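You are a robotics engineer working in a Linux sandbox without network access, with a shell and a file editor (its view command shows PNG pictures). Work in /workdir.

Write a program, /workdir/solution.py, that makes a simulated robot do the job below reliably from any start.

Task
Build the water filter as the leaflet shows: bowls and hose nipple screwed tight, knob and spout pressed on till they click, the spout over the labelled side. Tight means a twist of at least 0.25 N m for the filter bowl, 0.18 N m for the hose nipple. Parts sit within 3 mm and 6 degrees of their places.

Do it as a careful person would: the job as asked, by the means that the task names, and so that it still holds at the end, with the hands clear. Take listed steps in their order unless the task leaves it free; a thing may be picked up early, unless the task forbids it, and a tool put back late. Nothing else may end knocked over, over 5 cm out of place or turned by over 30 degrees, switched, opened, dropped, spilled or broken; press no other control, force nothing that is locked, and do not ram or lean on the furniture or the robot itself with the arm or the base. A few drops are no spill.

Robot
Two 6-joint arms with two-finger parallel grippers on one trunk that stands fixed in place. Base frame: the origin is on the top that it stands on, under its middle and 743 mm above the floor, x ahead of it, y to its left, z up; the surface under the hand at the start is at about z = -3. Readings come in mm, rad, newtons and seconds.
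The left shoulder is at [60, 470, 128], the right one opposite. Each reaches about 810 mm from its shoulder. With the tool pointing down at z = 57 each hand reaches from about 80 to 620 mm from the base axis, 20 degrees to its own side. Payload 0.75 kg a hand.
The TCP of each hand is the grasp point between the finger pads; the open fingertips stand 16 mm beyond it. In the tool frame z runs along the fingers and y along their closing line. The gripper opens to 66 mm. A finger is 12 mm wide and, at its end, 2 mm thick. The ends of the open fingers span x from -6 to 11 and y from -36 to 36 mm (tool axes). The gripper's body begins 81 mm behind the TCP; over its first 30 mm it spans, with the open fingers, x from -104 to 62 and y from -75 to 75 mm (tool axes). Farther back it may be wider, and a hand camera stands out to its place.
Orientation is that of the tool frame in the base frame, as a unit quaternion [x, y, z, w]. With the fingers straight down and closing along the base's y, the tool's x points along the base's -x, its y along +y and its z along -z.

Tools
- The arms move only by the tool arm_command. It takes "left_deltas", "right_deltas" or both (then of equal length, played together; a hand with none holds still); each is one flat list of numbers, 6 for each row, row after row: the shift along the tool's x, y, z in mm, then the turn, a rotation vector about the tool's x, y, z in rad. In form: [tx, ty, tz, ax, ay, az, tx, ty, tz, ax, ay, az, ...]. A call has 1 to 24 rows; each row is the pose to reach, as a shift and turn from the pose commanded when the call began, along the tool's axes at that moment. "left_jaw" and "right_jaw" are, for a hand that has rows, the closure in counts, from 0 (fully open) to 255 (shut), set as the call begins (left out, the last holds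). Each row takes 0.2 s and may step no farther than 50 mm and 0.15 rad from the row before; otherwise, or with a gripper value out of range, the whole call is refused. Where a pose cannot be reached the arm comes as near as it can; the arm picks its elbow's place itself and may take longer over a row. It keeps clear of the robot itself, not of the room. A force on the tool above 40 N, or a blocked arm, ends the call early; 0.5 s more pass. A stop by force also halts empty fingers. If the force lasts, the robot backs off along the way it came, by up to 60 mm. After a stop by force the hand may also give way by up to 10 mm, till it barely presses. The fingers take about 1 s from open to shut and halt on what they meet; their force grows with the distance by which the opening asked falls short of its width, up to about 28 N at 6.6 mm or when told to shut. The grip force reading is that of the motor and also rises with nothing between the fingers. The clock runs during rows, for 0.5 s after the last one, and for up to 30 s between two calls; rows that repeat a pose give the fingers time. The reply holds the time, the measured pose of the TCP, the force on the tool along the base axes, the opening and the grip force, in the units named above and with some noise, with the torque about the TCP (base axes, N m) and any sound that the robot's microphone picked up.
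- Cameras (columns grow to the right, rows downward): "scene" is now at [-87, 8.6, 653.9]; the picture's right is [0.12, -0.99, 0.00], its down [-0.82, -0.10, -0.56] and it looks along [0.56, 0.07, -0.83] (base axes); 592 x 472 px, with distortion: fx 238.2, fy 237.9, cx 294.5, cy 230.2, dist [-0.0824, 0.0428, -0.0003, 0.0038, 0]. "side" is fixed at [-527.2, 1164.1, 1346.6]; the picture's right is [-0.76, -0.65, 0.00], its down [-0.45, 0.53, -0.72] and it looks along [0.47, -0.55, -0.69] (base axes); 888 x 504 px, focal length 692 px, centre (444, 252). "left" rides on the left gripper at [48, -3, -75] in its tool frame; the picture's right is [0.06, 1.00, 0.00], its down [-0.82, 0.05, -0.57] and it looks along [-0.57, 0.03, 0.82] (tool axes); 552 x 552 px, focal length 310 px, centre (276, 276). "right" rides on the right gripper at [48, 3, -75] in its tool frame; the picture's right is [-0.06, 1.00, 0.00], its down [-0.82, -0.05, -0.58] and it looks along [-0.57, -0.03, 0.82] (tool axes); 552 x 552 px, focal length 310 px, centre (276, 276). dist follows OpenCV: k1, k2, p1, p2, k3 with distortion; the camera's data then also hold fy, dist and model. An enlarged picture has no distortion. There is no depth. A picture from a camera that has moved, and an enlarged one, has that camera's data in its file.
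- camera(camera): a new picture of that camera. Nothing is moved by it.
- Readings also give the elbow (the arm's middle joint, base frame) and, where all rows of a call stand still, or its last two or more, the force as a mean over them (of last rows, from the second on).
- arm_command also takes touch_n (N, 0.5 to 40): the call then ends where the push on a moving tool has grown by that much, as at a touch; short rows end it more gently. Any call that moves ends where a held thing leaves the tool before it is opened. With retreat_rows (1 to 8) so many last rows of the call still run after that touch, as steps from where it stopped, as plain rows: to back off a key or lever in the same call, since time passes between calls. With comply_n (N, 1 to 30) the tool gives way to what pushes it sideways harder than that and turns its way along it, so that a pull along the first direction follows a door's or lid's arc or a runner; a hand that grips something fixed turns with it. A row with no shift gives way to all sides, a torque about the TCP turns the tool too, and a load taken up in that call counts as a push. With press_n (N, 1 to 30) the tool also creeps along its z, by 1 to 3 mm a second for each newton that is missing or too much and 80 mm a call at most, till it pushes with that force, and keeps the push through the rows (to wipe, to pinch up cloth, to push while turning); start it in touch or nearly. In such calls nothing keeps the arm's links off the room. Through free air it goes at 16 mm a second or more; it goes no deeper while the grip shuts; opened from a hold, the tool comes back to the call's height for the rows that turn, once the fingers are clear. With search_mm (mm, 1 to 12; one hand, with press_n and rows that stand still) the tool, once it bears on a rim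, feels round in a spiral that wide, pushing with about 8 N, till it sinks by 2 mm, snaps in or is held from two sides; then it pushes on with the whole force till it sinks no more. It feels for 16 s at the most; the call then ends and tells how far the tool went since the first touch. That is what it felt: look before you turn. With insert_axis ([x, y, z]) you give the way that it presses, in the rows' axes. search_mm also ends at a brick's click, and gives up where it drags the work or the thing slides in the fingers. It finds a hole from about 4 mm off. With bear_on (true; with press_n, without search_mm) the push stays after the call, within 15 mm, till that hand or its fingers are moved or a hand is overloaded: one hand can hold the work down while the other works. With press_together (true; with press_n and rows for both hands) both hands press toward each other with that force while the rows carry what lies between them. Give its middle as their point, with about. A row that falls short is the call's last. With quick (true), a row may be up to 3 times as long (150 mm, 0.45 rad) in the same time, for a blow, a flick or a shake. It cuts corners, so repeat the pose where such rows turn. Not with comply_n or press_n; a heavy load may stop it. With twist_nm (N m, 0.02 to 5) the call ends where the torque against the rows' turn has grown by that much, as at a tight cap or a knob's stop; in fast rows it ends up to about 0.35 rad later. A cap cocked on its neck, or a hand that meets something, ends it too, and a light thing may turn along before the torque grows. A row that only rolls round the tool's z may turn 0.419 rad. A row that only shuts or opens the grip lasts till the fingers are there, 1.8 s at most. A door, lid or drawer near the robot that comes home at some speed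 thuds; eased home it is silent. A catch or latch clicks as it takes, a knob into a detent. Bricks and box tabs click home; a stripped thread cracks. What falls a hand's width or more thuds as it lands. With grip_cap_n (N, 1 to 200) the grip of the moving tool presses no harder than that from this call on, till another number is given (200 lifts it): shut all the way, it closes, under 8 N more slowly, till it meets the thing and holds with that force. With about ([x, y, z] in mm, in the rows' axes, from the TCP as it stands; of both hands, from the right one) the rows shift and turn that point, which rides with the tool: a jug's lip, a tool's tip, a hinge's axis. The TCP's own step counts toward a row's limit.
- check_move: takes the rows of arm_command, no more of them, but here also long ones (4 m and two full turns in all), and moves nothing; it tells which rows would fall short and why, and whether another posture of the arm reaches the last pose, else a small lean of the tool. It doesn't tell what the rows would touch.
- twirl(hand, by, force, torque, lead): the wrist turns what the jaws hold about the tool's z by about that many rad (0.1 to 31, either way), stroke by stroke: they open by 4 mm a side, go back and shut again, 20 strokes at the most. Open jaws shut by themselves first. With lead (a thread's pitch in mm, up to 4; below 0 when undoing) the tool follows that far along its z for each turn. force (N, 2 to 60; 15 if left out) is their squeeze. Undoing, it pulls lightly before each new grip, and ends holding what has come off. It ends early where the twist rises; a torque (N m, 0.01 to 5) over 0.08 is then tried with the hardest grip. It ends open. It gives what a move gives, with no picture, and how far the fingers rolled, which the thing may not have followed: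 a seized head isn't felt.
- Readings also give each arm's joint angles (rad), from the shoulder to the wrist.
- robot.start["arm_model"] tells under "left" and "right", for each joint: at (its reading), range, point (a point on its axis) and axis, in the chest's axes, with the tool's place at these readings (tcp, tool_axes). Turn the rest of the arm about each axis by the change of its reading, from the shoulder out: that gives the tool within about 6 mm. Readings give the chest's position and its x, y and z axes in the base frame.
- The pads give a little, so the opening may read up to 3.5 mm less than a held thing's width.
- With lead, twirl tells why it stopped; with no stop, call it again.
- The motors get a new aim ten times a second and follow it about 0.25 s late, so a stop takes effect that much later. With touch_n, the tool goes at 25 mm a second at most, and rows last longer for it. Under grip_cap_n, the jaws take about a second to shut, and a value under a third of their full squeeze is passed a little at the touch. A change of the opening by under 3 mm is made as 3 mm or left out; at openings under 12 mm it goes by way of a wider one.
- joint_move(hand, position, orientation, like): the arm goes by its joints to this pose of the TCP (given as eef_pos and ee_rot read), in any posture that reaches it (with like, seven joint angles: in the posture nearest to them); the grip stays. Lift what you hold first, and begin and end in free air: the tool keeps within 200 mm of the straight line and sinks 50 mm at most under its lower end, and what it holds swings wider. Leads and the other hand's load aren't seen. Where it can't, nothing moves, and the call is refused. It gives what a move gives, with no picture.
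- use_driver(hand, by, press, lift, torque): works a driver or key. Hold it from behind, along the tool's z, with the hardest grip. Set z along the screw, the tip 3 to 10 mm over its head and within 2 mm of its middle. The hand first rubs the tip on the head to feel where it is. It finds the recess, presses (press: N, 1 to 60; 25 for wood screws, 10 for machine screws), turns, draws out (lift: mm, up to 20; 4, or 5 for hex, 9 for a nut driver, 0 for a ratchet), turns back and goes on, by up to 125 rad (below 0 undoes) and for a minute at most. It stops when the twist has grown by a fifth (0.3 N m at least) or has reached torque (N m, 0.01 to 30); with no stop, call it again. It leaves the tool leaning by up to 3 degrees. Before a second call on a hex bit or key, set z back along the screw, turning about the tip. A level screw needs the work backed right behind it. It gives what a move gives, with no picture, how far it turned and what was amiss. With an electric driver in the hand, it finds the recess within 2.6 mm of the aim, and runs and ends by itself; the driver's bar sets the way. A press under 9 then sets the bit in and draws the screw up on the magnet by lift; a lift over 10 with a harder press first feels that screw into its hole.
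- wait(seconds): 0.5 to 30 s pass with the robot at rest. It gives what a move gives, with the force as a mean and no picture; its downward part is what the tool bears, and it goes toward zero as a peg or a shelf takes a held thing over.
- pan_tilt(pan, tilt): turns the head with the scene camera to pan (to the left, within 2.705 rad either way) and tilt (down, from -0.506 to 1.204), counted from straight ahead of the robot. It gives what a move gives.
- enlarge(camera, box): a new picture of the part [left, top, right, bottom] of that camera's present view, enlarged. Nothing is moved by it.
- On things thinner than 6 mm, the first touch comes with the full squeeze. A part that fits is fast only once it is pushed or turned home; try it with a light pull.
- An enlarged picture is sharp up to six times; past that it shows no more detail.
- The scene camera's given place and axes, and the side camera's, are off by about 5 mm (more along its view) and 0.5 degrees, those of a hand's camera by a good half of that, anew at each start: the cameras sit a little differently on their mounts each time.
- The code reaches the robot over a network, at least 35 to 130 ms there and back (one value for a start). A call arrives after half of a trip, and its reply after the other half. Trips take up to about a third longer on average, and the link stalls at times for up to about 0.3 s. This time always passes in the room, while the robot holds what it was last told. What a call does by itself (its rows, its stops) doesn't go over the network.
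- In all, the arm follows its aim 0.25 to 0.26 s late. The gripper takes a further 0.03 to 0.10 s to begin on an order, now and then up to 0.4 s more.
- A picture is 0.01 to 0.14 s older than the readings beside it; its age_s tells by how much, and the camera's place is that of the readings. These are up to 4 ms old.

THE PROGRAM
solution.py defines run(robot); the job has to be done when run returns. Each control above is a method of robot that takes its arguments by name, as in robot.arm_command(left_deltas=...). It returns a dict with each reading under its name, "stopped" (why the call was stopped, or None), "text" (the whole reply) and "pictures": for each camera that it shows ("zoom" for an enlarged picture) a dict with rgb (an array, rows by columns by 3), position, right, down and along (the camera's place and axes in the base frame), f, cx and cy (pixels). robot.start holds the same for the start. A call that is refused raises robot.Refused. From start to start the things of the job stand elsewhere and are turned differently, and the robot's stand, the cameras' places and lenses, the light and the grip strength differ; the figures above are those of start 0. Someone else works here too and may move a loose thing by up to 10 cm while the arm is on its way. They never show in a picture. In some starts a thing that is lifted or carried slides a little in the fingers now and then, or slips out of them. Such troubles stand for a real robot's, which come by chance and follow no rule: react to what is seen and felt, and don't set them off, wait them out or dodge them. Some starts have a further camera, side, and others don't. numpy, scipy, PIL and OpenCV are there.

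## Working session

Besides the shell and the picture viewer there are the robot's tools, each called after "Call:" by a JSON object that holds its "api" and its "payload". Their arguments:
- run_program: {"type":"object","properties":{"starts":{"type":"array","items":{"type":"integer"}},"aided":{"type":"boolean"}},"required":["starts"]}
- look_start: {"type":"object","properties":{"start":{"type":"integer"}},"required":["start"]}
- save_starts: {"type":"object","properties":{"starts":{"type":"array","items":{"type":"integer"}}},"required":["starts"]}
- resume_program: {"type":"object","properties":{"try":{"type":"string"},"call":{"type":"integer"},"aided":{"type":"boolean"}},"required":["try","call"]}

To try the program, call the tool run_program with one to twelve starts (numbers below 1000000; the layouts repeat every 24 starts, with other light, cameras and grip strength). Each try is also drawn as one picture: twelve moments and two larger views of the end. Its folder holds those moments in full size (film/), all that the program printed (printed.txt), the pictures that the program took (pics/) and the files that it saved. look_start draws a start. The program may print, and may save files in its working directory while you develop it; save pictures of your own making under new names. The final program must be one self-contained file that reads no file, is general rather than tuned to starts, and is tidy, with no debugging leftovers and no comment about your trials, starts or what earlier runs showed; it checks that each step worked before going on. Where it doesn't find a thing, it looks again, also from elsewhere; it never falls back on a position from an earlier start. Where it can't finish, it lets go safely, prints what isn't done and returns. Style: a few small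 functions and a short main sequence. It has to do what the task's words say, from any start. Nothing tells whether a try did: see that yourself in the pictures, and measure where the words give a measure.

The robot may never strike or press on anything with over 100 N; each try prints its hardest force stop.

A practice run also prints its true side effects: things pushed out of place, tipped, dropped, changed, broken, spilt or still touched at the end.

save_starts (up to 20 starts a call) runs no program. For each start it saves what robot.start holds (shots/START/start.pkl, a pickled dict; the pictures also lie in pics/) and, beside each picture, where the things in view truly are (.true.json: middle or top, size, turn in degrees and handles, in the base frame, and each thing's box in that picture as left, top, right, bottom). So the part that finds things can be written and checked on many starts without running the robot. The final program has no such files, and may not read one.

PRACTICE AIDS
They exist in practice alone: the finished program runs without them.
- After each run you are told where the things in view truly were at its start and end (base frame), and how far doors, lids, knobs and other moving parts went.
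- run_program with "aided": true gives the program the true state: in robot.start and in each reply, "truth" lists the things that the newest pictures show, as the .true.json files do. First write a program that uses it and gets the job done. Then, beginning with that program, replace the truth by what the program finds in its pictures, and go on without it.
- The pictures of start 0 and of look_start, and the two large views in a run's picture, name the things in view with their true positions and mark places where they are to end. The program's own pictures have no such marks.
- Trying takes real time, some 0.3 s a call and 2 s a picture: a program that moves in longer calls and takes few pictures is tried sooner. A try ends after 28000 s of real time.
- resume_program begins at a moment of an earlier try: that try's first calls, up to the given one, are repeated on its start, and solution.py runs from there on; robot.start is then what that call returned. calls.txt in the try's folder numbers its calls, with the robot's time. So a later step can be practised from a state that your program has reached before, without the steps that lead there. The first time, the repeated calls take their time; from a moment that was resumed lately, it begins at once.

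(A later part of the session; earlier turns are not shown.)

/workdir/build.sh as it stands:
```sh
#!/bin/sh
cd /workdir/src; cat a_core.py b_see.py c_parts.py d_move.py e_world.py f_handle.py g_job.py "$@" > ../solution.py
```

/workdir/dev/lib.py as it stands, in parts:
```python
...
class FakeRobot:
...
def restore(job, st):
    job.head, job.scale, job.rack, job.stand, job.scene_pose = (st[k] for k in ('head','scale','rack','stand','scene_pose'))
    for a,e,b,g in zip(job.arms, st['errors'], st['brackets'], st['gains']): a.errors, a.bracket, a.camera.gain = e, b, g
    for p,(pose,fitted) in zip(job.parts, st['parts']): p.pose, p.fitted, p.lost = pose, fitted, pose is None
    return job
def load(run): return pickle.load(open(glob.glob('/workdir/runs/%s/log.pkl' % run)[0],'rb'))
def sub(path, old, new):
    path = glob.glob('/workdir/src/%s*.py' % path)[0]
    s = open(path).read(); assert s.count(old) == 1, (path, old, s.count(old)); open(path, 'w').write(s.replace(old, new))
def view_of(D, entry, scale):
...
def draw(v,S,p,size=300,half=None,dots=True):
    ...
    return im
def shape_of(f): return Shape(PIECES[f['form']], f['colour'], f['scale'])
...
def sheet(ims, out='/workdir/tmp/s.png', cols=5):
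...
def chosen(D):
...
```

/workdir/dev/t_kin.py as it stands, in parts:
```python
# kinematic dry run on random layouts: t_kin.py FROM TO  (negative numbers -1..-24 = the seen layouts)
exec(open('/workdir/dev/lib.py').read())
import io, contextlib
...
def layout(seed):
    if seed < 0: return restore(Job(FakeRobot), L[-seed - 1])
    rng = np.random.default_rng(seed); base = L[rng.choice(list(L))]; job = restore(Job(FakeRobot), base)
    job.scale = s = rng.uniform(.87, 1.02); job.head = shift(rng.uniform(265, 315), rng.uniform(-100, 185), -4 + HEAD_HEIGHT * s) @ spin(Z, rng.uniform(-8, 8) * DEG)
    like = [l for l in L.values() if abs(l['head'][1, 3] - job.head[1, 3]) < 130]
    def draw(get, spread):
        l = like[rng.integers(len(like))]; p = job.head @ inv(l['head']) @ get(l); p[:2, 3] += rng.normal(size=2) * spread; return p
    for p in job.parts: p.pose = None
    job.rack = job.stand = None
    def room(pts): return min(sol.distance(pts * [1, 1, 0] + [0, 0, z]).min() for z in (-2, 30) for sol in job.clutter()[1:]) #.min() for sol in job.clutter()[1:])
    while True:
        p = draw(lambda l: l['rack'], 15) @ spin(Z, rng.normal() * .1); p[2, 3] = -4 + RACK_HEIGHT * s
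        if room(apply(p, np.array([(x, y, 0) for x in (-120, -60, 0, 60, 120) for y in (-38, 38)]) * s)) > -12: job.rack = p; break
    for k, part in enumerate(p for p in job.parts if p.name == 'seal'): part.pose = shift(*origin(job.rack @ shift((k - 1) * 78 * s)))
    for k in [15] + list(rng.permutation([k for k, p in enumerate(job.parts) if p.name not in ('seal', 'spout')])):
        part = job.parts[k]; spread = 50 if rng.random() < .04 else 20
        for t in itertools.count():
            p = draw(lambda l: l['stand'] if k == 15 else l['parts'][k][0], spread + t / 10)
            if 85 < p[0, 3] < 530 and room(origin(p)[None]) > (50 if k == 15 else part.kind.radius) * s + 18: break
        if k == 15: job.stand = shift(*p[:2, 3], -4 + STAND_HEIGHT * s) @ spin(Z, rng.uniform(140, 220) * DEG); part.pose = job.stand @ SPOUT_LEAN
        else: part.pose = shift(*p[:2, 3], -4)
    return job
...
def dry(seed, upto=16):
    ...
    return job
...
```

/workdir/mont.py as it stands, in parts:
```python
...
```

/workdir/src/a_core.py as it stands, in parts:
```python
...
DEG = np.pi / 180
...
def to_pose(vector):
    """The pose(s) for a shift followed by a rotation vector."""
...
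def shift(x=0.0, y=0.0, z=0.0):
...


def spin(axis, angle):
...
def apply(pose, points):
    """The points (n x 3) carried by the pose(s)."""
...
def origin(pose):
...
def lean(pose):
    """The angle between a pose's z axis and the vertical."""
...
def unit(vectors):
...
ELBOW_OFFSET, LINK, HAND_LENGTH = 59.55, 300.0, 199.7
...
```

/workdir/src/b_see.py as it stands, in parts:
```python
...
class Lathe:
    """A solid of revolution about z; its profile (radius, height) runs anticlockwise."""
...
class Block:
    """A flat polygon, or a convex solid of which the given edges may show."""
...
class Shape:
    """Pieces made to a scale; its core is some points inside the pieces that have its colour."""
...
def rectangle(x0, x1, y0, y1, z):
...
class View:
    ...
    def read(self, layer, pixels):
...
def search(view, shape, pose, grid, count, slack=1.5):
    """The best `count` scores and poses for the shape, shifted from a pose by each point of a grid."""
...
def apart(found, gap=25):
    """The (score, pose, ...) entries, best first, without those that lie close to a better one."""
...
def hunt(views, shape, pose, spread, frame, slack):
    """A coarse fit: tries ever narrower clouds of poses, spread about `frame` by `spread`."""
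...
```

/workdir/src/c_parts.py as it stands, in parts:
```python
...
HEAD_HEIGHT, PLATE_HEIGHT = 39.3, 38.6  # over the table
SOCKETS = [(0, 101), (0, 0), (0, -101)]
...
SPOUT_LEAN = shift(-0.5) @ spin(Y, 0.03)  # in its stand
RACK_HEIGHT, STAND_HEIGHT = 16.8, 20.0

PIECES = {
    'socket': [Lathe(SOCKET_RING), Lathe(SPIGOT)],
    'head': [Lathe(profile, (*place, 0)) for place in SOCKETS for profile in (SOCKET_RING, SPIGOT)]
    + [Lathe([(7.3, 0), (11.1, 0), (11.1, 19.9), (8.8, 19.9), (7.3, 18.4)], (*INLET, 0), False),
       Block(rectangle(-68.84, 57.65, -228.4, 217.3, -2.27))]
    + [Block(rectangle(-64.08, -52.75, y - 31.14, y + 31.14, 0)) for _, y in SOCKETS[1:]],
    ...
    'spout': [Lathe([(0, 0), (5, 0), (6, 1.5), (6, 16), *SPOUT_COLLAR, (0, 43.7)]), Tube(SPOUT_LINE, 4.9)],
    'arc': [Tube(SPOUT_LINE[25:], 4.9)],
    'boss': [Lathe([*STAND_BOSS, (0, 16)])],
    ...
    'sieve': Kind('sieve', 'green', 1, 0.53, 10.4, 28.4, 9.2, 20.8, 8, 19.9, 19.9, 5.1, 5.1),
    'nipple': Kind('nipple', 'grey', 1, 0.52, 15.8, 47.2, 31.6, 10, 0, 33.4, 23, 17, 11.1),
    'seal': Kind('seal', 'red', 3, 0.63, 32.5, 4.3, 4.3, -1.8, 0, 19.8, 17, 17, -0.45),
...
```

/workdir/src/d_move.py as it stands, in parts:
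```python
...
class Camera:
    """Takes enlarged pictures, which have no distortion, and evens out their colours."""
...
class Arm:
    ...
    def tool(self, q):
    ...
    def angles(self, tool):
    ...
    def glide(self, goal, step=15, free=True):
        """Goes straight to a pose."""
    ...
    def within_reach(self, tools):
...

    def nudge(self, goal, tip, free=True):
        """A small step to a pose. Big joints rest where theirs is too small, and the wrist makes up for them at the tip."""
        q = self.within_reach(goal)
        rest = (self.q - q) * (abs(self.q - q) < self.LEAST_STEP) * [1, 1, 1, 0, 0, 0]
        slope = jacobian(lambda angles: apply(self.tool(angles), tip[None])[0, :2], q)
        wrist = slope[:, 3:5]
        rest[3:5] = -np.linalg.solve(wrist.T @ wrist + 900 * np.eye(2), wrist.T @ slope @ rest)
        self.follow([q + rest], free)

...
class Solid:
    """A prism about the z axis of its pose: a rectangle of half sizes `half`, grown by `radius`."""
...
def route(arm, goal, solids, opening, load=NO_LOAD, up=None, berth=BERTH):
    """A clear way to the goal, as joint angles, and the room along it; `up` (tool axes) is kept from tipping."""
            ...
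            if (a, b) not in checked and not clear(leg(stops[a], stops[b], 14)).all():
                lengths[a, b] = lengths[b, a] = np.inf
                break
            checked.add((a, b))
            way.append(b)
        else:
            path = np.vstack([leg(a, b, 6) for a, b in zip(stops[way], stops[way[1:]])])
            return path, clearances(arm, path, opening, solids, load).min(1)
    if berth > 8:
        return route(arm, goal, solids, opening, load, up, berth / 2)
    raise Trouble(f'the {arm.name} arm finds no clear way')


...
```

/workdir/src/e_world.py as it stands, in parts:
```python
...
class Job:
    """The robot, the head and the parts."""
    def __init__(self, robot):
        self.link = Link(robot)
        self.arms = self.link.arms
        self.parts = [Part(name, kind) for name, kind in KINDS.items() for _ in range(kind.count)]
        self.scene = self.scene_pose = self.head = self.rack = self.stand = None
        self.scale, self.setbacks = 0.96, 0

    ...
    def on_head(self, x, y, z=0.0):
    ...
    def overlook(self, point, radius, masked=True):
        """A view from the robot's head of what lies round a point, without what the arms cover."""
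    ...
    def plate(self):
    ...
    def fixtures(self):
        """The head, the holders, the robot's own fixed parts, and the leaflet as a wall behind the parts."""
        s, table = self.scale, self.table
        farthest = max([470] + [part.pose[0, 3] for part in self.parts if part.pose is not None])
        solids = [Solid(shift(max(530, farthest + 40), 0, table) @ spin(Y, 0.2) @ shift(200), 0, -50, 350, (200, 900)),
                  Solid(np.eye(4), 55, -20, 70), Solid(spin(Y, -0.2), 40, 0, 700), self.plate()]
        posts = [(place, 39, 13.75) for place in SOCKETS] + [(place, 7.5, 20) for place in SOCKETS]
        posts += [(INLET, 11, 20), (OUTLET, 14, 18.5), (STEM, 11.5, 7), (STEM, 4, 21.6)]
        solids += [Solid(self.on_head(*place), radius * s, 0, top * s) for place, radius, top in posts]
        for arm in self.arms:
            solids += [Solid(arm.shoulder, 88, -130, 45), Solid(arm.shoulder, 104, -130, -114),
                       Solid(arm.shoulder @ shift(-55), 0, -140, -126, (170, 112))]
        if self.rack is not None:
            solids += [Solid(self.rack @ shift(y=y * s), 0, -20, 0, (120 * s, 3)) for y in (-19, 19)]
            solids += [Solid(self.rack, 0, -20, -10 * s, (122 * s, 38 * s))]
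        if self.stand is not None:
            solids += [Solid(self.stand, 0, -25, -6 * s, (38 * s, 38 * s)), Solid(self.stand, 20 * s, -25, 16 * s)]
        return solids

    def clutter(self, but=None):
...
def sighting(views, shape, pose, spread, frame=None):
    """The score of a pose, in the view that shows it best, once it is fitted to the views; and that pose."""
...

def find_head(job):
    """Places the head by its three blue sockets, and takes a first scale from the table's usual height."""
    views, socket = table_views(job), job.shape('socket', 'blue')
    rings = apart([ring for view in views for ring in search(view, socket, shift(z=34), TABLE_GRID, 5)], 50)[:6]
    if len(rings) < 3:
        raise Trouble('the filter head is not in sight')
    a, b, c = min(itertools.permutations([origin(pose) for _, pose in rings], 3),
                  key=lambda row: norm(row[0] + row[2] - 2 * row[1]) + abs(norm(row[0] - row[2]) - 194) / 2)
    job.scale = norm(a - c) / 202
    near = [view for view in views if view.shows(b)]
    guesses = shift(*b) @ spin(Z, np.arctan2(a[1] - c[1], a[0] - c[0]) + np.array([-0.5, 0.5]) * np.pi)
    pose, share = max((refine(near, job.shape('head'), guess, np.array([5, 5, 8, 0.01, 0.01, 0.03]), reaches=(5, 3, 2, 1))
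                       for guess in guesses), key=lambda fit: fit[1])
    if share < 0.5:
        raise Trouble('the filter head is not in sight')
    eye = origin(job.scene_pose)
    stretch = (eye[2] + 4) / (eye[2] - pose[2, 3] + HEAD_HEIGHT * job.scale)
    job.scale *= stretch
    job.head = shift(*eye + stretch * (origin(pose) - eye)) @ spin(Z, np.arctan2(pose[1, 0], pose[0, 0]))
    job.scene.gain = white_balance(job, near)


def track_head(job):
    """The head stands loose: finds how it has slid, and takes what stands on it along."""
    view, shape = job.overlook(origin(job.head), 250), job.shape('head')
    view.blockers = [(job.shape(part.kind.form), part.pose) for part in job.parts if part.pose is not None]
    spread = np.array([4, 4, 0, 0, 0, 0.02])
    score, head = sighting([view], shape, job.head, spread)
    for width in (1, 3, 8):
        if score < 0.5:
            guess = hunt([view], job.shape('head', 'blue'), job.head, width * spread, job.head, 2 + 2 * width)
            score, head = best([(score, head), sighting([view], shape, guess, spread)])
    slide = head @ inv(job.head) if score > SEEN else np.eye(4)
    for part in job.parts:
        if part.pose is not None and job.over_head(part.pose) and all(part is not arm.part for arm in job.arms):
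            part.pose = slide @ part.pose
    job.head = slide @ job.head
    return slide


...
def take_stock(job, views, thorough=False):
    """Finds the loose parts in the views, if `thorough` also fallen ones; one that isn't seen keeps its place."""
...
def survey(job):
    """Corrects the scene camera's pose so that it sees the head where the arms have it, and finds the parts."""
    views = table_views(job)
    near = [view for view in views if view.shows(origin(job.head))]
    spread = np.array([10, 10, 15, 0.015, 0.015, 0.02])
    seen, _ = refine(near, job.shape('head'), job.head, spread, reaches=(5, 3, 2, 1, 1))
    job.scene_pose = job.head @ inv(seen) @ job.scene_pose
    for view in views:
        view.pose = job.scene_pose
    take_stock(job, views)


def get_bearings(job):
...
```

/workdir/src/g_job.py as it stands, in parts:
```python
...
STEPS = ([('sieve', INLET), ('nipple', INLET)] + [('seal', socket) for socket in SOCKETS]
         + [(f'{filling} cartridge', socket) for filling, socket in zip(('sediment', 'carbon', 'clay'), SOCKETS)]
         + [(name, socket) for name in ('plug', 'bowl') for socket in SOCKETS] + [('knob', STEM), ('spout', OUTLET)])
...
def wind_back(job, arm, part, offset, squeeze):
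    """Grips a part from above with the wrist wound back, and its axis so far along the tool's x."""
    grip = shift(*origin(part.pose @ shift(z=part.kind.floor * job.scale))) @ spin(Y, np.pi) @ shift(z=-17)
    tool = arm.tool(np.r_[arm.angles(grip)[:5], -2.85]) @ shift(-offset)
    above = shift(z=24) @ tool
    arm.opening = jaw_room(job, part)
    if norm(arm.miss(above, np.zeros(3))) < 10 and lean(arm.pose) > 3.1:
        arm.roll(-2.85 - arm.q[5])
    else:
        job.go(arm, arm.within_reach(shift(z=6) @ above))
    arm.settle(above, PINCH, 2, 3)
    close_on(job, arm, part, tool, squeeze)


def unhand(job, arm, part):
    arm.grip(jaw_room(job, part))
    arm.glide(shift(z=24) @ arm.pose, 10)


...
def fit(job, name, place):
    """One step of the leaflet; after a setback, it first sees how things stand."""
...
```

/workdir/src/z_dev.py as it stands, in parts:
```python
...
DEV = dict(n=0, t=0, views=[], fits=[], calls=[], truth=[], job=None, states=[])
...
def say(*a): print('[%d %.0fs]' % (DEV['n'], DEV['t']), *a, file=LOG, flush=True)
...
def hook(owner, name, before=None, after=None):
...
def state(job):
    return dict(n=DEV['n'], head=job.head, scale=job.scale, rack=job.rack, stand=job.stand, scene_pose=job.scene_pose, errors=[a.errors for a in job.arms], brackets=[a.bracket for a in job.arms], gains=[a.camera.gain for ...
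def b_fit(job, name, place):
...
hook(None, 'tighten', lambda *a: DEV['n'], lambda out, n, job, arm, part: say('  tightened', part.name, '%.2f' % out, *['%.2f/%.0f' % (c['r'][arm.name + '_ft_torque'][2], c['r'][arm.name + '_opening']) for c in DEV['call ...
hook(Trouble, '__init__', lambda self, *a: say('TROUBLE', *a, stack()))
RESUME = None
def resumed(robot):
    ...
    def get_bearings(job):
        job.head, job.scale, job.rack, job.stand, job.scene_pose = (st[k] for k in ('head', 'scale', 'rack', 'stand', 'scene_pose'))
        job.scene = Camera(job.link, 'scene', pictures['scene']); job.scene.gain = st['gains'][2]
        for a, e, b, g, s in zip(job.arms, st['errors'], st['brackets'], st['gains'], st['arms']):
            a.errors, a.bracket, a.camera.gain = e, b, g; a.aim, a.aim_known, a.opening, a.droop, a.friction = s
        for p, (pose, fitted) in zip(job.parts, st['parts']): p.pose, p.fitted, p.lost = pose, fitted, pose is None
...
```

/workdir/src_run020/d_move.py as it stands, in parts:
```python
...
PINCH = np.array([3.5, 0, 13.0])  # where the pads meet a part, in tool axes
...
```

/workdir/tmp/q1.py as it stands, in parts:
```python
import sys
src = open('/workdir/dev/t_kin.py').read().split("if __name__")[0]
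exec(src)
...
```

```bash
cd /workdir && python - <<'EOF'
exec(open('/workdir/dev/lib.py').read())
sub('c_', """    'arc': [""", """    'leaflet': [Block(apply(LEAFLET_LEAN, np.array(rectangle(0, 307, -215, 215, 0))))],
    'arc': [""")
sub('c_', """RACK_HEIGHT, STAND""", """LEAFLET_LEAN = spin(Y, -60 * DEG)
RACK_HEIGHT, STAND""")
sub('e_', """self.head = self.rack = self.stand = None""", """self.head = self.rack = self.stand = self.leaflet = None""")
sub('e_', '''        """The head, the holders, the robot's own fixed parts, and the leaflet as a wall behind the parts."""
        s, table = self.scale, self.table
        farthest = max([470] + [part.pose[0, 3] for part in self.parts if part.pose is not None])
        solids = [Solid(shift(max(530, farthest + 40), 0, table) @ spin(Y, 0.2) @ shift(200), 0, -50, 350, (200, 900)),
                  Solid(np.eye(4), 55, -20, 70), Solid(spin(Y, -0.2), 40, 0, 700), self.plate()]
''', '''        """The leaflet, the far end of the work space, the robot's own fixed parts, the head and the holders."""
        s = self.scale
        solids = [self.leaflet, Solid(shift(890), 0, -50, 900, (200, 1500)),
                  Solid(np.eye(4), 55, -20, 70), Solid(spin(Y, -0.2), 40, 0, 700), self.plate()]
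''')
sub('e_', '''def track_head(job):''', '''def find_leaflet(job):
    """The room that the leaflet takes up; if it can't be made out, all that is behind the parts stands for it."""
    view, shape = job.overlook(origin(job.on_head(300, 0, 100)), 650), Shape(PIECES['leaflet'])
    grid = np.mgrid[405:720:9.0, -405:585:9.0, -90:61:15.0].reshape(3, -1).T
    spread = np.array([10, 10, 10, 0.005, 0.01, 0.04])
    found = [entry for turn in spin(Z, np.arange(-24, 25, 4) * DEG) for entry in search(view, shape, turn, grid, 3, 6)]
    for _, pose in apart(found)[:3]:
        score, pose = sighting([view], shape, hunt([view], shape, pose, spread, pose, 5), spread)
        if score > 0.55:
            size, pose = to_level(view, pose, job.table)
            return Solid(pose @ LEAFLET_LEAN @ shift(154 * size), 10, -150, 10, (154 * size, 215 * size))
    farthest = max([job.head[0, 3] + 150] + [part.pose[0, 3] for part in job.parts if part.pose is not None])
    return Solid(shift(farthest + 40, 0, job.table) @ LEAFLET_LEAN, 0, -150, 0, (340, 900))


def track_head(job):''')
sub('e_', '''    eye = origin(job.scene_pose)
    stretch = (eye[2] + 4) / (eye[2] - pose[2, 3] + HEAD_HEIGHT * job.scale)
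    job.scale *= stretch
    job.head = shift(*eye + stretch * (origin(pose) - eye)) @ spin(Z, np.arctan2(pose[1, 0], pose[0, 0]))
''', '''    stretch, foot = to_level(near[0], shift(z=-HEAD_HEIGHT * job.scale) @ pose, -4)
    job.scale *= stretch
    job.head = foot @ shift(z=HEAD_HEIGHT * job.scale)
''')
sub('e_', '''def find_head(job):''', '''def to_level(view, pose, height):
    """How much larger a thing seen at a pose must be if it stands level at this height, and its pose there."""
    eye = origin(view.pose)
    stretch = (eye[2] - height) / (eye[2] - pose[2, 3])
    return stretch, shift(*eye + stretch * (origin(pose) - eye)) @ spin(Z, np.arctan2(pose[1, 0], pose[0, 0]))


def find_head(job):''')
sub('e_', '''        view.pose = job.scene_pose
    take_stock(job, views)
''', '''        view.pose = job.scene_pose
    take_stock(job, views)
    job.leaflet = find_leaflet(job)
''')
sub('z_dev', "stand=job.stand, ", "stand=job.stand, leaflet=vars(job.leaflet), ")
sub('z_dev', "        job.scene = Camera(job.link", "        job.leaflet = Solid(**st['leaflet']) if 'leaflet' in st else Solid(shift(530, 0, job.table) @ LEAFLET_LEAN, 0, -150, 0, (340, 900))\n        job.scene = Camera(job.link")
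sub('z_dev', "hook(Trouble,", "hook(None, 'find_leaflet', None, lambda out, memo, job: say(' leaflet', origin(out.pose @ shift(-out.half[0])), out.half, DEV['fits'][-1].get('score')))\nhook(Trouble,")
s=open('dev/lib.py').read()
s=s.replace("    for a,e,b,g in zip(job.arms","    job.leaflet = Solid(**st['leaflet']) if 'leaflet' in st else Solid(shift(570, job.head[1, 3] + 100, job.table) @ LEAFLET_LEAN @ shift(154), 10, -150, 10, (154, 215))\n    for a,e,b,g in zip(job.arms")
open('dev/lib.py','w').write(s)
s=open('dev/t_kin.py').read()
s=s.replace("for sol in job.clutter()[1:]) #.min() for sol in job.clutter()[1:])","for sol in job.clutter())")
s=s.replace("    job.rack = job.stand = None\n","    job.rack = job.stand = None\n    job.leaflet = Solid(job.head @ shift(rng.uniform(180, 290), rng.uniform(-30, 210), -HEAD_HEIGHT * s) @ spin(Z, rng.uniform(-.1, .1)) @ LEAFLET_LEAN @ shift(154), 10, -150, 10, (154, 215))\n")
open('dev/t_kin.py','w').write(s)
EOF
(timeout 560 python dev/t_kin.py 300 330 > tmp/ka.txt & timeout 560 python dev/t_kin.py 400 430 > tmp/kb.txt; wait); cat tmp/ka.txt tmp/kb.txt | wc -l; cat tmp/ka.txt tmp/kb.txt | awk 'NF>3'
```

```text
60
300 y-28 22s ASIDE bowl [ 441 -295] [ 135 -270]
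302 y59 41s the left arm finds no clear way.x5 FAILED 0
307 y157 16s nipp:l7
411 y114 13s a pose is beyond the left arm.x5 FAILED 13
418 y-16 19s ASIDE bowl [ 429 -213] [ 135 -270]
```

```bash
cd /workdir && cat > tmp/q1.py <<'EOF'
import sys, traceback
exec(open('/workdir/dev/t_kin.py').read().split("if __name__")[0])
for seed,k in ((302,0),(411,13)):
    job = dry(seed,k); job.setbacks=0
    print(seed, 'head', origin(job.head)[:2].round(), job.scale, [(p.name[:4], origin(p.pose)[:2].round()) for p in job.parts if not p.fitted])
    try: fit(job,*STEPS[k])
    except Trouble as e:
        tb=e.__traceback__; names=[]
        while tb: names.append(tb.tb_frame.f_code.co_name); fr=tb.tb_frame; tb=tb.tb_next
        print(names); print({k:v for k,v in fr.f_locals.items() if k in ('q','ends','end_room','tools')})
EOF
python tmp/q1.py
```

```text
302 head [315.  59.] 0.9758931831689015 [('siev', array([434., 323.])), ('nipp', array([425., 369.])), ('seal', array([350., 358.])), ('seal', array([347., 434.])), ('seal', array([345., 511.])), ('sedi', array([481., 287.])), ('carb', array([481., 392.])), ('clay', array([425., 119.])), ('plug', array([ 135., -116.])), ('plug', array([ 305., -227.])), ('plug', array([ 158., -231.])), ('bowl', array([ 500., -247.])), ('bowl', array([ 423., -109.])), ('bowl', array([451.,   5.])), ('knob', array([ 214., -296.])), ('spou', array([ 302., -396.]))]
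['<module>', 'fit', 'bring', 'move', 'move', 'put', 'carry', 'go', 'route', 'route', 'route']
{'ends': array([[-0.73,  0.17,  2.14,  1.05,  0.89, -1.96],
       [-0.48,  0.45,  1.54, -0.41,  1.79,  2.55]]), 'end_room': array([[ 89.94,  78.  ,  78.  ,  78.  ,  47.17,  78.1 , 160.58,  78.  , 102.82, 186.2 ,  78.  ,  35.91,  78.  ,  78.  ,  78.  , 154.71, 217.89, 192.63,  78.  ,  78.  ,  78.  ,  54.38,  79.07,
         45.96,  78.  ,  78.  ,  19.04,  51.47,  98.45, 158.99,  18.12,  50.18,  81.84,  78.  ,  78.  ,  78.  ,  78.  ,  78.  , 183.11,  78.  ,  78.  ,  78.  ,  78.  ,  33.  ],
       [131.79,  78.  ,  78.  ,  78.  ,  31.42,  38.58, 131.91, 224.91,  64.38, 161.45,  78.  ,  11.9 ,  78.  ,  78.  ,  78.  ,  78.  ,  78.  , 197.13,  78.  ,  78.  ,  78.  ,  95.71,  88.83,
         93.85,  78.  ,  78.  , 112.99,  95.44, 160.16, 209.56,  36.1 , 103.44,  64.36,  78.  ,  78.  ,  78.  ,  78.  ,  78.  , 139.29,  78.  ,  78.  ,  78.  ,  78.  ,  69.77]])}
411 head [315. 114.] 1.005062500665871 [('bowl', array([ 497., -172.])), ('knob', array([ 309., -189.])), ('spou', array([ 511., -294.]))]
['<module>', 'fit', 'fasten', 'screw', 'run_down', 'wind_back', 'within_reach']
{'tools': array([[  0.26,  -0.97,   0.  , 325.99],
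       [ -0.97,  -0.26,   0.  ,  13.17],
       [  0.  ,  -0.  ,  -1.  , 226.52],
       [  0.  ,   0.  ,   0.  ,   1.  ]]), 'q': array([-1.  ,  0.87,  0.2 , -0.07,  2.07, -2.85])}
```

```bash
cd /workdir && cat > tmp/q1.py <<'EOF'
exec(open('/workdir/dev/lib.py').read())
for d in sorted(glob.glob('runs/02[2457]_start*/log.pkl')):
    D=pickle.load(open(d,'rb')); job=restore(Job(FakeRobot), D['states'][0]); out=[]
    for s in SOCKETS:
        p=origin(job.on_head(*s,10.3+133))+[0,0,17+30+199.7]
        out.append([605.4-norm(p-origin(a.shoulder@to_pose(a.errors[:6]))) for a in job.arms])
    out=np.array(out); k=out.max(1).argmin()
    if out[k].max()<15: print(d[5:-8], origin(job.on_head(*SOCKETS[k])).round(), '%.2f'%job.scale, out[k].round(1), 'table %.1f'%job.table, [a.errors[:3].round() for a in job.arms])
print(FakeRobot.start['arm_model']['left'])
EOF
python tmp/q1.py
```

```text
022_start82 [299. -10.  36.] 0.99 [-6.4 10.7] table -3.5 [array([-2.,  1.,  6.]), array([-4.,  2.,  4.])]
024_start96 [296.   7.  35.] 1.00 [7.2 1.4] table -3.9 [array([12.,  5.,  0.]), array([4., 4., 2.])]
025_start14 [307.  -4.  34.] 0.98 [0.6 1.8] table -4.3 [array([-1., -4.,  6.]), array([ 5., -7.,  7.])]
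025_start15 [303.   1.  35.] 0.97 [5.2 8.7] table -3.3 [array([20.,  5., -2.]), array([15.,  5., -2.])]
025_start19 [283.  -9.  35.] 0.99 [ 2.7 13.1] table -3.5 [array([ 5., -0.,  1.]), array([ 6., -5.,  1.])]
027_start38 [295.   2.  34.] 0.99 [0.5 2.1] table -4.6 [array([-14.,   3.,   6.]), array([-9.,  0.,  8.])]
{'at': [0.48677, -0.21782, 0.0, 1.36659, 0.00209, 2.01062, 0.48642], 'range': [[-3.05433, 3.05433], [-1.81514, 1.22173], [0.0, 0.0], [0.03491, 3.10669], [-3.05433, 3.05433], [-1.8326, 2.19911], [-3.05433, 3.05433]], 'point': [[60.0, 470.0, -48.0], [60.0, 470.0, 0.0], [60.0, 470.0, 0.0], [54.1, 473.1, 305.8], [215.4, 387.8, 387.7], [296.0, 345.1, 428.7], [294.3, 345.8, 324.0]], 'axis': [[0.0, 0.0, -1.0], [0.4679, 0.8838, 0.0], [0.0, 0.0, 0.0], [0.4679, 0.8838, 0.0], [-0.8063, 0.4268, -0.4095], [0.4686, 0.8834, -0.0018], [0.0166, -0.0067, 0.9998]], 'slides': [False, False, False, False, False, False, False], 'tcp': [292.8, 346.4, 229.0], 'tool_axes': [[-0.9999, 0.0004, 0.0158], [0.0005, 1.0, 0.0067], [-0.0158, 0.0067, -0.9999]]}
```

```bash
cd /workdir && python - <<'EOF'
exec(open('/workdir/dev/lib.py').read())
sub('d_', '''    def nudge(self''', '''    def eased(self, tool):
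        """The pose, leaned about the pinch as far as it takes to keep the elbow a little bent."""
        shoulder = origin(shift(z=HAND_LENGTH) @ inv(tool) @ self.shoulder @ to_pose(self.errors[:6]))
        axis = np.cross(unit(shoulder), [0, 0, 1])
        turn = max(norm(shoulder) - 598, 0) / (HAND_LENGTH + PINCH[2]) * axis / (axis @ axis)
        return tool @ to_pose(np.r_[PINCH, turn]) @ shift(*-PINCH)

    def nudge(self''')
sub('g_', '''    tool = arm.tool(np.r_[arm.angles(grip)[:5], -2.85]) @ shift(-offset)
    above = shift(z=24) @ tool
''', '''    tool = arm.tool(np.r_[arm.angles(arm.eased(grip))[:5], -2.85]) @ shift(-offset)
    above = arm.eased(shift(z=24) @ tool)
''')
sub('g_', "lean(arm.pose) > 3.1:", "lean(inv(above) @ arm.pose) < 0.04:")
sub('g_', "arm.within_reach(shift(z=6) @ above))", "arm.within_reach(arm.eased(shift(z=6) @ above)))")
sub('g_', "arm.glide(shift(z=24) @ arm.pose, 10)", "arm.glide(arm.eased(shift(z=24) @ arm.pose), 10)")
sub('d_', '''    if berth > 8:
        return route(arm, goal, solids, opening, load, up, berth / 2)
''', '''    if berth > 4:
        return route(arm, goal, solids, opening, load, up if berth > 8 else None, berth / 2)
''')
EOF
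cat > tmp/q1.py <<'EOF'
exec(open('/workdir/dev/lib.py').read())
job=Job(FakeRobot); a=job.arms[0]
for x in (280,300,320,340):
  for z in (196,226):
    T=shift(x,0,z)@spin(Y,np.pi)@spin(Z,1); E=a.eased(T); print(x,z,a.angles(E), (np.pi-lean(E))/DEG)
EOF
python tmp/q1.py; python dev/t_kin.py only 302 411
```

```text
280 196 [-1.13  0.63  0.74  0.    1.77 -0.13] 0.0
280 226 [-1.13  0.69  0.52  0.    1.93 -0.13] 0.08340684087583772
300 196 [-1.1   0.69  0.63  0.    1.82 -0.1 ] 0.0
300 226 [-1.1   0.69  0.52  0.    1.89 -0.1 ] 2.4459746570954315
320 196 [-1.07  0.75  0.52  0.    1.86 -0.07] 0.6429027994721227
320 226 [-1.07  0.69  0.52  0.    1.84 -0.07] 4.960131997107817
340 196 [-1.03  0.75  0.52  0.    1.81 -0.03] 3.319090171407559
340 226 [-1.03  0.69  0.53  0.    1.79 -0.03] 7.616685162719702
302 y59 20s
411 y114 13s
```

```bash
cd /workdir && for r in $(ls runs | grep -E "^02[257]_"); do echo -n "$r: "; grep -A4 "tightened nipple" runs/$r/log.txt | grep "see inspect" | sed -e 's/.*score//' -e 's/moved.*tilt//' -e 's/gap.*//' -e 's/  */ /g' | tr '\n' ';'; echo; done
```

```text
022_start53:  0.43 0.43 [ 1. -1.1] head [ 0.4 184.4 12.1] ;
022_start54:  0.37 0.41 [ 0.3 -0.6] head [ 0.9 184.5 11.7] ;
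022_start73:  0.32 0.36 [-0.4 -0.2] head [ 1.1 184.2 11.6] ;
022_start77:  0.42 0.43 [ 0.9 -1.4] head [ -0.1 184.2 12.8] ;
022_start78:  0.36 0.35 [ 1. -0.5] head [ 0.2 184.8 11.8] ;
022_start79:  0.36 0.39 [-0. -0.5] head [ 0.8 184. 12.1] ;
022_start80:  0.43 0.41 [-0.1 -0.9] head [ 0. 184. 12.9] ;
022_start81:  0.35 0.32 [ 1.3 -0.4] head [ -0.3 184. 13.3] ;
022_start82:  0.43 0.42 [-0.4 -1.2] head [ -0.3 184.2 13.4] ;
022_start83:  0.40 0.39 [ 0.1 -1.2] head [ 0.2 184. 12.7] ;
025_start12:  0.39 0.41 [0.6 0.1] head [ 0.1 183.7 12.6] ;
025_start13:  0.43 0.43 [-0.1 -0.4] head [ 0.5 184.4 11.8] ; 0.44 0.46 [ 0. -0.7] head [ 0.3 184.5 12.3] ; 0.47 0.49 [-0.4 -0.8] head [ 0.6 184.7 11.8] ; 0.41 0.43 [-0.7 -0.1] head [ 1.3 184.3 11.2] ; 0.47 0.49 [-0.3 -0.1] head [ 0.7 184.1 11.8] ;
025_start14:  0.38 0.38 [ 0.4 -1.6] head [ -0.2 184.2 13.4] ;
025_start15:  0.50 0.50 [ 0.7 -1. ] head [ 0.2 184.2 12.7] ;
025_start16:  0.45 0.40 [-0.5 -0.7] head [ -0. 183.4 13.1] ;
025_start17:  0.49 0.50 [ 0.8 -0.5] head [ 0.1 183.8 12.8] ;
025_start18:  0.38 0.39 [-0.4 -1.6] head [ 0.3 184.1 12.9] ;
025_start19:  0.35 0.36 [-0. -0.1] head [ 0.9 184. 12. ] ;
025_start20:  0.45 0.44 [ 1.8 -0.5] head [ 0. 183.6 12.7] ;
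025_start21:  0.43 0.42 [ 0.8 -1.2] head [ 0.6 184.5 11.9] ;
027_start124:  0.41 0.41 [ 0.9 -0.6] head [ 0.3 184.5 12.3] ;
027_start125:  0.41 0.42 [ 1. -0.2] head [ 0.3 183.5 12.8] ;
027_start129:  0.45 0.28 [ 0.8 -0.8] head [ 0.5 183.8 12.5] ;
027_start22:  0.40 0.39 [ 0.5 -0.9] head [ 0.5 184.3 12.1] ;
027_start23:  0.42 0.40 [-0.2 -1. ] head [ -0.1 183.8 13.4] ;
027_start37:  0.40 0.41 [-0.4 -1.4] head [ 0.5 184.9 12.4] ;
027_start38:  0.39 0.41 [ 1. -1.4] head [ -0.1 184. 12.8] ;
027_start42:  0.40 0.41 [-0.2 -3.3] head [ -0.5 184.2 14.5] ; 0.42 0.34 [ 0. -1.6] head [ -0.2 183.8 13.8] ;
```

```bash
cd /workdir && cat > tmp/q1.py <<'EOF'
exec(open('/workdir/dev/lib.py').read())
ims=[]
for d in sorted(glob.glob('runs/02[0-4]_start*/log.pkl')):
    D=pickle.load(open(d,'rb')); T={}
    for c in D['calls']:
        for t in c['r'].get('truth') or []: T[t['name']]=t
    if 'hose nipple' not in T or not D['state']['parts'][5][1]: continue
    s=T['sediment cartridge']['size'][2]/106.2 if 'size' in T['sediment cartridge'] else D['state']['scale']
    print(d[5:-8], round(D['state']['scale'],3), (T['hose nipple']['centre'][2]-T['sediment cartridge']['centre'][2])/D['state']['scale']+53.1-.7-23.6, origin(inv(D['state']['head'])@D['state']['parts'][1][0])[2]/D['state']['scale'])
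print(T['hose nipple'], T['sediment cartridge'])
for r in ('027_start42','025_start14','027_start23','025_start20'):
    D=load(r); f=[f for f in chosen(D) if f['form']=='nipple' and f['what']=='inspect'][2]
    for e in f['views']:
        v=view_of(D,e,f['scale']); ims+=[draw(v,shape_of(f),f['pose'],340)]
sheet(ims,cols=4)
EOF
python tmp/q1.py
```

```text
020_start24 1.0 10.799339277820614 13.890954451113984
020_start26 0.92 11.413253148166383 13.2730403336374
020_start27 0.978 11.423903769423383 13.431111132254378
020_start28 1.008 11.942604835447334 12.128789309708688
020_start31 0.94 10.721251993784755 14.053388753284315
020_start33 0.917 11.349217600937195 13.528005433644335
020_start35 0.913 11.282844222737864 13.303397117796381
021_start48 0.999 10.789977089598423 12.06973123260382
021_start50 0.922 11.439092244896479 14.142650576976106
021_start51 0.978 11.42532848233543 12.734324719453692
021_start52 1.008 11.937567458277066 11.377035476831804
021_start53 0.906 12.246397780311227 11.688840021743001
021_start55 0.942 10.750756754949357 13.63474378676727
021_start56 0.899 11.008976177919024 12.07138272868767
022_start53 0.906 12.251426024184262 12.107433018860753
022_start54 0.929 11.581914046543844 11.674500708093188
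022_start73 0.957 12.08143529246393 11.621094243740389
022_start77 0.908 12.275531507714 12.75598955055821
022_start78 0.928 11.562032311679168 11.800865108807496
022_start79 0.941 10.726486309574483 12.11405370675317
022_start80 0.899 10.993263677815683 12.925983091047422
022_start81 0.916 11.32699465254526 13.254675817031595
022_start82 0.991 11.649333275868365 13.427887032084781
022_start83 0.914 11.29957884168416 12.699489573173858
023_start54 0.929 11.581914046543844 11.674500708093188
024_start100 1.009 11.950085668766256 12.337524023169996
024_start101 0.907 12.270077705450966 13.20879630190948
024_start104 0.9 -46.77678235527216 -23.254044528189898
024_start105 0.917 11.343980097133937 13.041162252818099
024_start107 0.913 11.268524639911355 13.150525242904875
024_start96 0.998 10.769239863302026 12.691079352315816
024_start97 0.959 12.10892047431205 13.86179802901994
024_start98 0.922 11.439636759324848 13.034527277702196
024_start99 0.979 11.440389669046247 13.02177592853509
{'name': 'hose nipple', 'centre': [292.0, 283.0, 71.0], 'size': [31.0, 31.0, 46.0], 'yaw': -160.0, 'tilt': 0, 'foot_top_z': [49.0, 94.0]} {'name': 'sediment cartridge', 'centre': [289.0, 202.0, 88.0], 'size': [44.0, 44.0, 104.0], 'yaw': -77.0, 'tilt': 0, 'foot_top_z': [36.0, 140.0]}
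```

View /workdir/tmp/s.png

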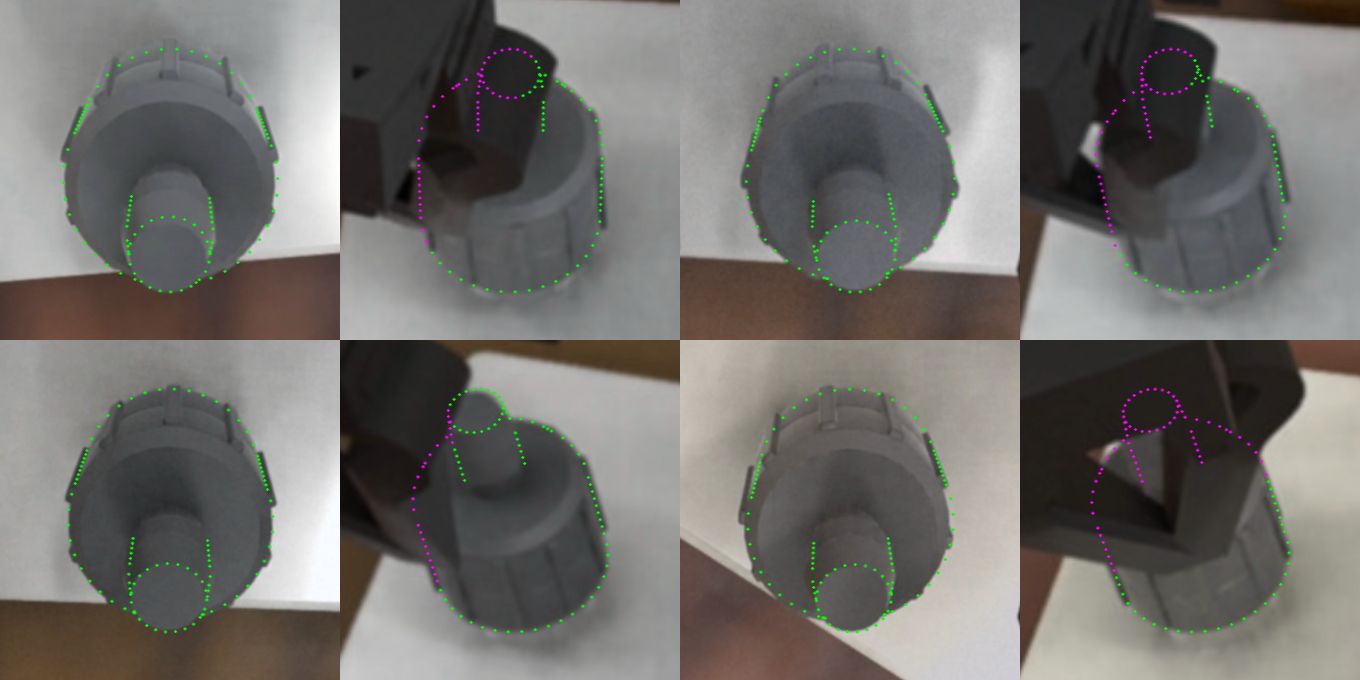

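```bash
cd /workdir && cat > tmp/q1.py <<'EOF'
exec(open('/workdir/dev/lib.py').read())
top=[(13.8, 26.8), (5.6, 26.8), (5.6, 39.8), (4.9, 47), (0, 47)]
P={'now':[(0,0),(16,0),(16,22.4)]+top,'a':[(0,1.3),(16,1.3),(16,22.4)]+top,'b':[(0,0),(15.3,0),(15.3,22.4)]+top,'c':[(0,0),(15,0),(15.6,3),(15.6,22.4)]+top,'d':[(0,0),(15,0),(15.6,3),(15.6,22.4),(12.8,26.8)]+top[1:],'e':[(0,0),(14.6,0),(15.8,3),(15.8,21),(12.8,26.8)]+top[1:]}
R={k:[] for k in P}
for d in sorted(glob.glob('runs/02[57]_start*/log.pkl')):
    D=pickle.load(open(d,'rb')); F=[f for f in chosen(D) if f['form']=='nipple']
    fs=[[f for f in F if f['what']=='inspect'][2],[f for f in F if f['what']=='grasp'][0],[f for f in F if f['what']=='grasp'][2]]
    V=[[view_of(D,e,f['scale']) for e in f['views']] for f in fs]
    for k,p in P.items():
        S=Shape([Lathe(p)],'grey',fs[0]['scale']); o=[sighting(v,S,f['pose'],f['spread'],f['frame']) for v,f in zip(V,fs)]
        R[k].append([(o[0][1]-D['state']['head'])[2,3]/S.scale, lean(o[0][1])/DEG, *[x[0] for x in o], norm(origin(o[1][1]-o[2][1]))])
for k in P: print(k,np.mean(R[k],0),np.std(R[k],0))
EOF
python tmp/q1.py
```

```text
now [12.78  1.26  0.42  0.36  0.37  4.68] [ 0.59  0.54  0.04  0.1   0.05 16.12]
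a [12.21  0.97  0.4   0.35  0.37  4.66] [ 0.69  0.56  0.04  0.1   0.05 16.13]
b [12.4   1.25  0.36  0.23  0.36  4.71] [ 0.87  0.69  0.03  0.07  0.06 16.55]
c [12.51  1.37  0.36  0.25  0.32  4.79] [ 1.12  0.71  0.04  0.07  0.06 16.54]
d [12.4   1.14  0.36  0.28  0.28  4.74] [ 1.16  0.78  0.04  0.08  0.07 16.29]
e [12.37  1.27  0.33  0.28  0.27  4.8 ] [ 1.24  0.81  0.04  0.08  0.06 16.54]
```

```bash
cd /workdir && python - <<'EOF'
exec(open('/workdir/dev/lib.py').read())
sub('c_', "33.4, 23, 17, 11.1)", "33.4, 23, 17, 12.3)")
EOF
for r in $(ls runs | grep -E "^02[01257]_"); do t=$(grep -E "TROUBLE|SLIP" runs/$r/log.txt | sed -e "s/\[[0-9]* [0-9]*s\]//" -e "s/\['.*//" -e 's/TROUBLE the //' -e 's/  */ /g' | uniq -c | sed -e 's/^ *1 //' -e 's/^ *//' | tr '\n' ';' | cut -c1-260); [ -n "$t" ] && echo "$r: $t"; done
```

```text
020_start24: plug does not go in ;
020_start27: TROUBLE no seal is within reach ;plug does not go in ;
020_start28: spout has shifted in the hand ;
021_start48: SLIP 2.6 knob;
021_start50: SLIP 2.5 knob;SLIP 3.4 spout;
021_start51: SLIP 2.6 knob;
021_start52: SLIP 3.0 spout;
021_start53: TROUBLE no bowl is in sight ;
021_start54: nipple is not where it was ;
022_start53: left arm was stopped: stopped in row 6 (left hand): the held thing left the tool; the commanded pose is now the measured one ;
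022_start54: SLIP 4.1 plug;5  knob did not click ;
022_start73: plug is not where it was ;
022_start77: fingers do not get round the bowl ;spout does not point over the labelled side ;
022_start78: plug is not where it was ;knob did not click ;
022_start80: SLIP 3.4 sieve;
022_start82: SLIP 3.7 carbon cartridge;plug is not where it was ;right arm finds no clear way ;
025_start13: nipple does not get tight ;
025_start14: SLIP 6.1 seal;5  TROUBLE no plug is within reach ;
025_start17: SLIP 7.1 sediment cartridge;knob is not where it was ;SLIP 13.8 spout;
025_start18: left arm finds no clear way ;SLIP 3.4 seal;
025_start19: nipple is not where it was ;SLIP 3.4 bowl;SLIP 7.7 spout;
027_start124: SLIP 4.5 bowl;
027_start129: SLIP 4.2 spout;
027_start22: SLIP 7.5 plug;SLIP 6.1 bowl;
027_start23: SLIP 2.8 plug;SLIP 3.0 knob;
027_start37: SLIP 2.8 seal;SLIP 4.0 bowl;SLIP 4.6 bowl;SLIP 4.1 bowl;SLIP 3.3 bowl;SLIP 4.8 bowl;bowl does not go in ;right arm was stopped: stopped in row 21 (right hand): the held thing left the tool; the commanded pose is now the measured one ;5  TROUBLE no bowl is with
027_start38: SLIP 2.9 seal;
027_start42: nipple is not all the way home ;seal is not in its place ;
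```

```bash
cd /workdir && ./build.sh && python dev/lint.py | head; ./build.sh z_dev.py
```

```text
unused {'_', 'X'}
unused methods []
1877 lines; longer than 120: [341, 723, 1047, 1193, 1219, 1333, 1618, 1641]
```

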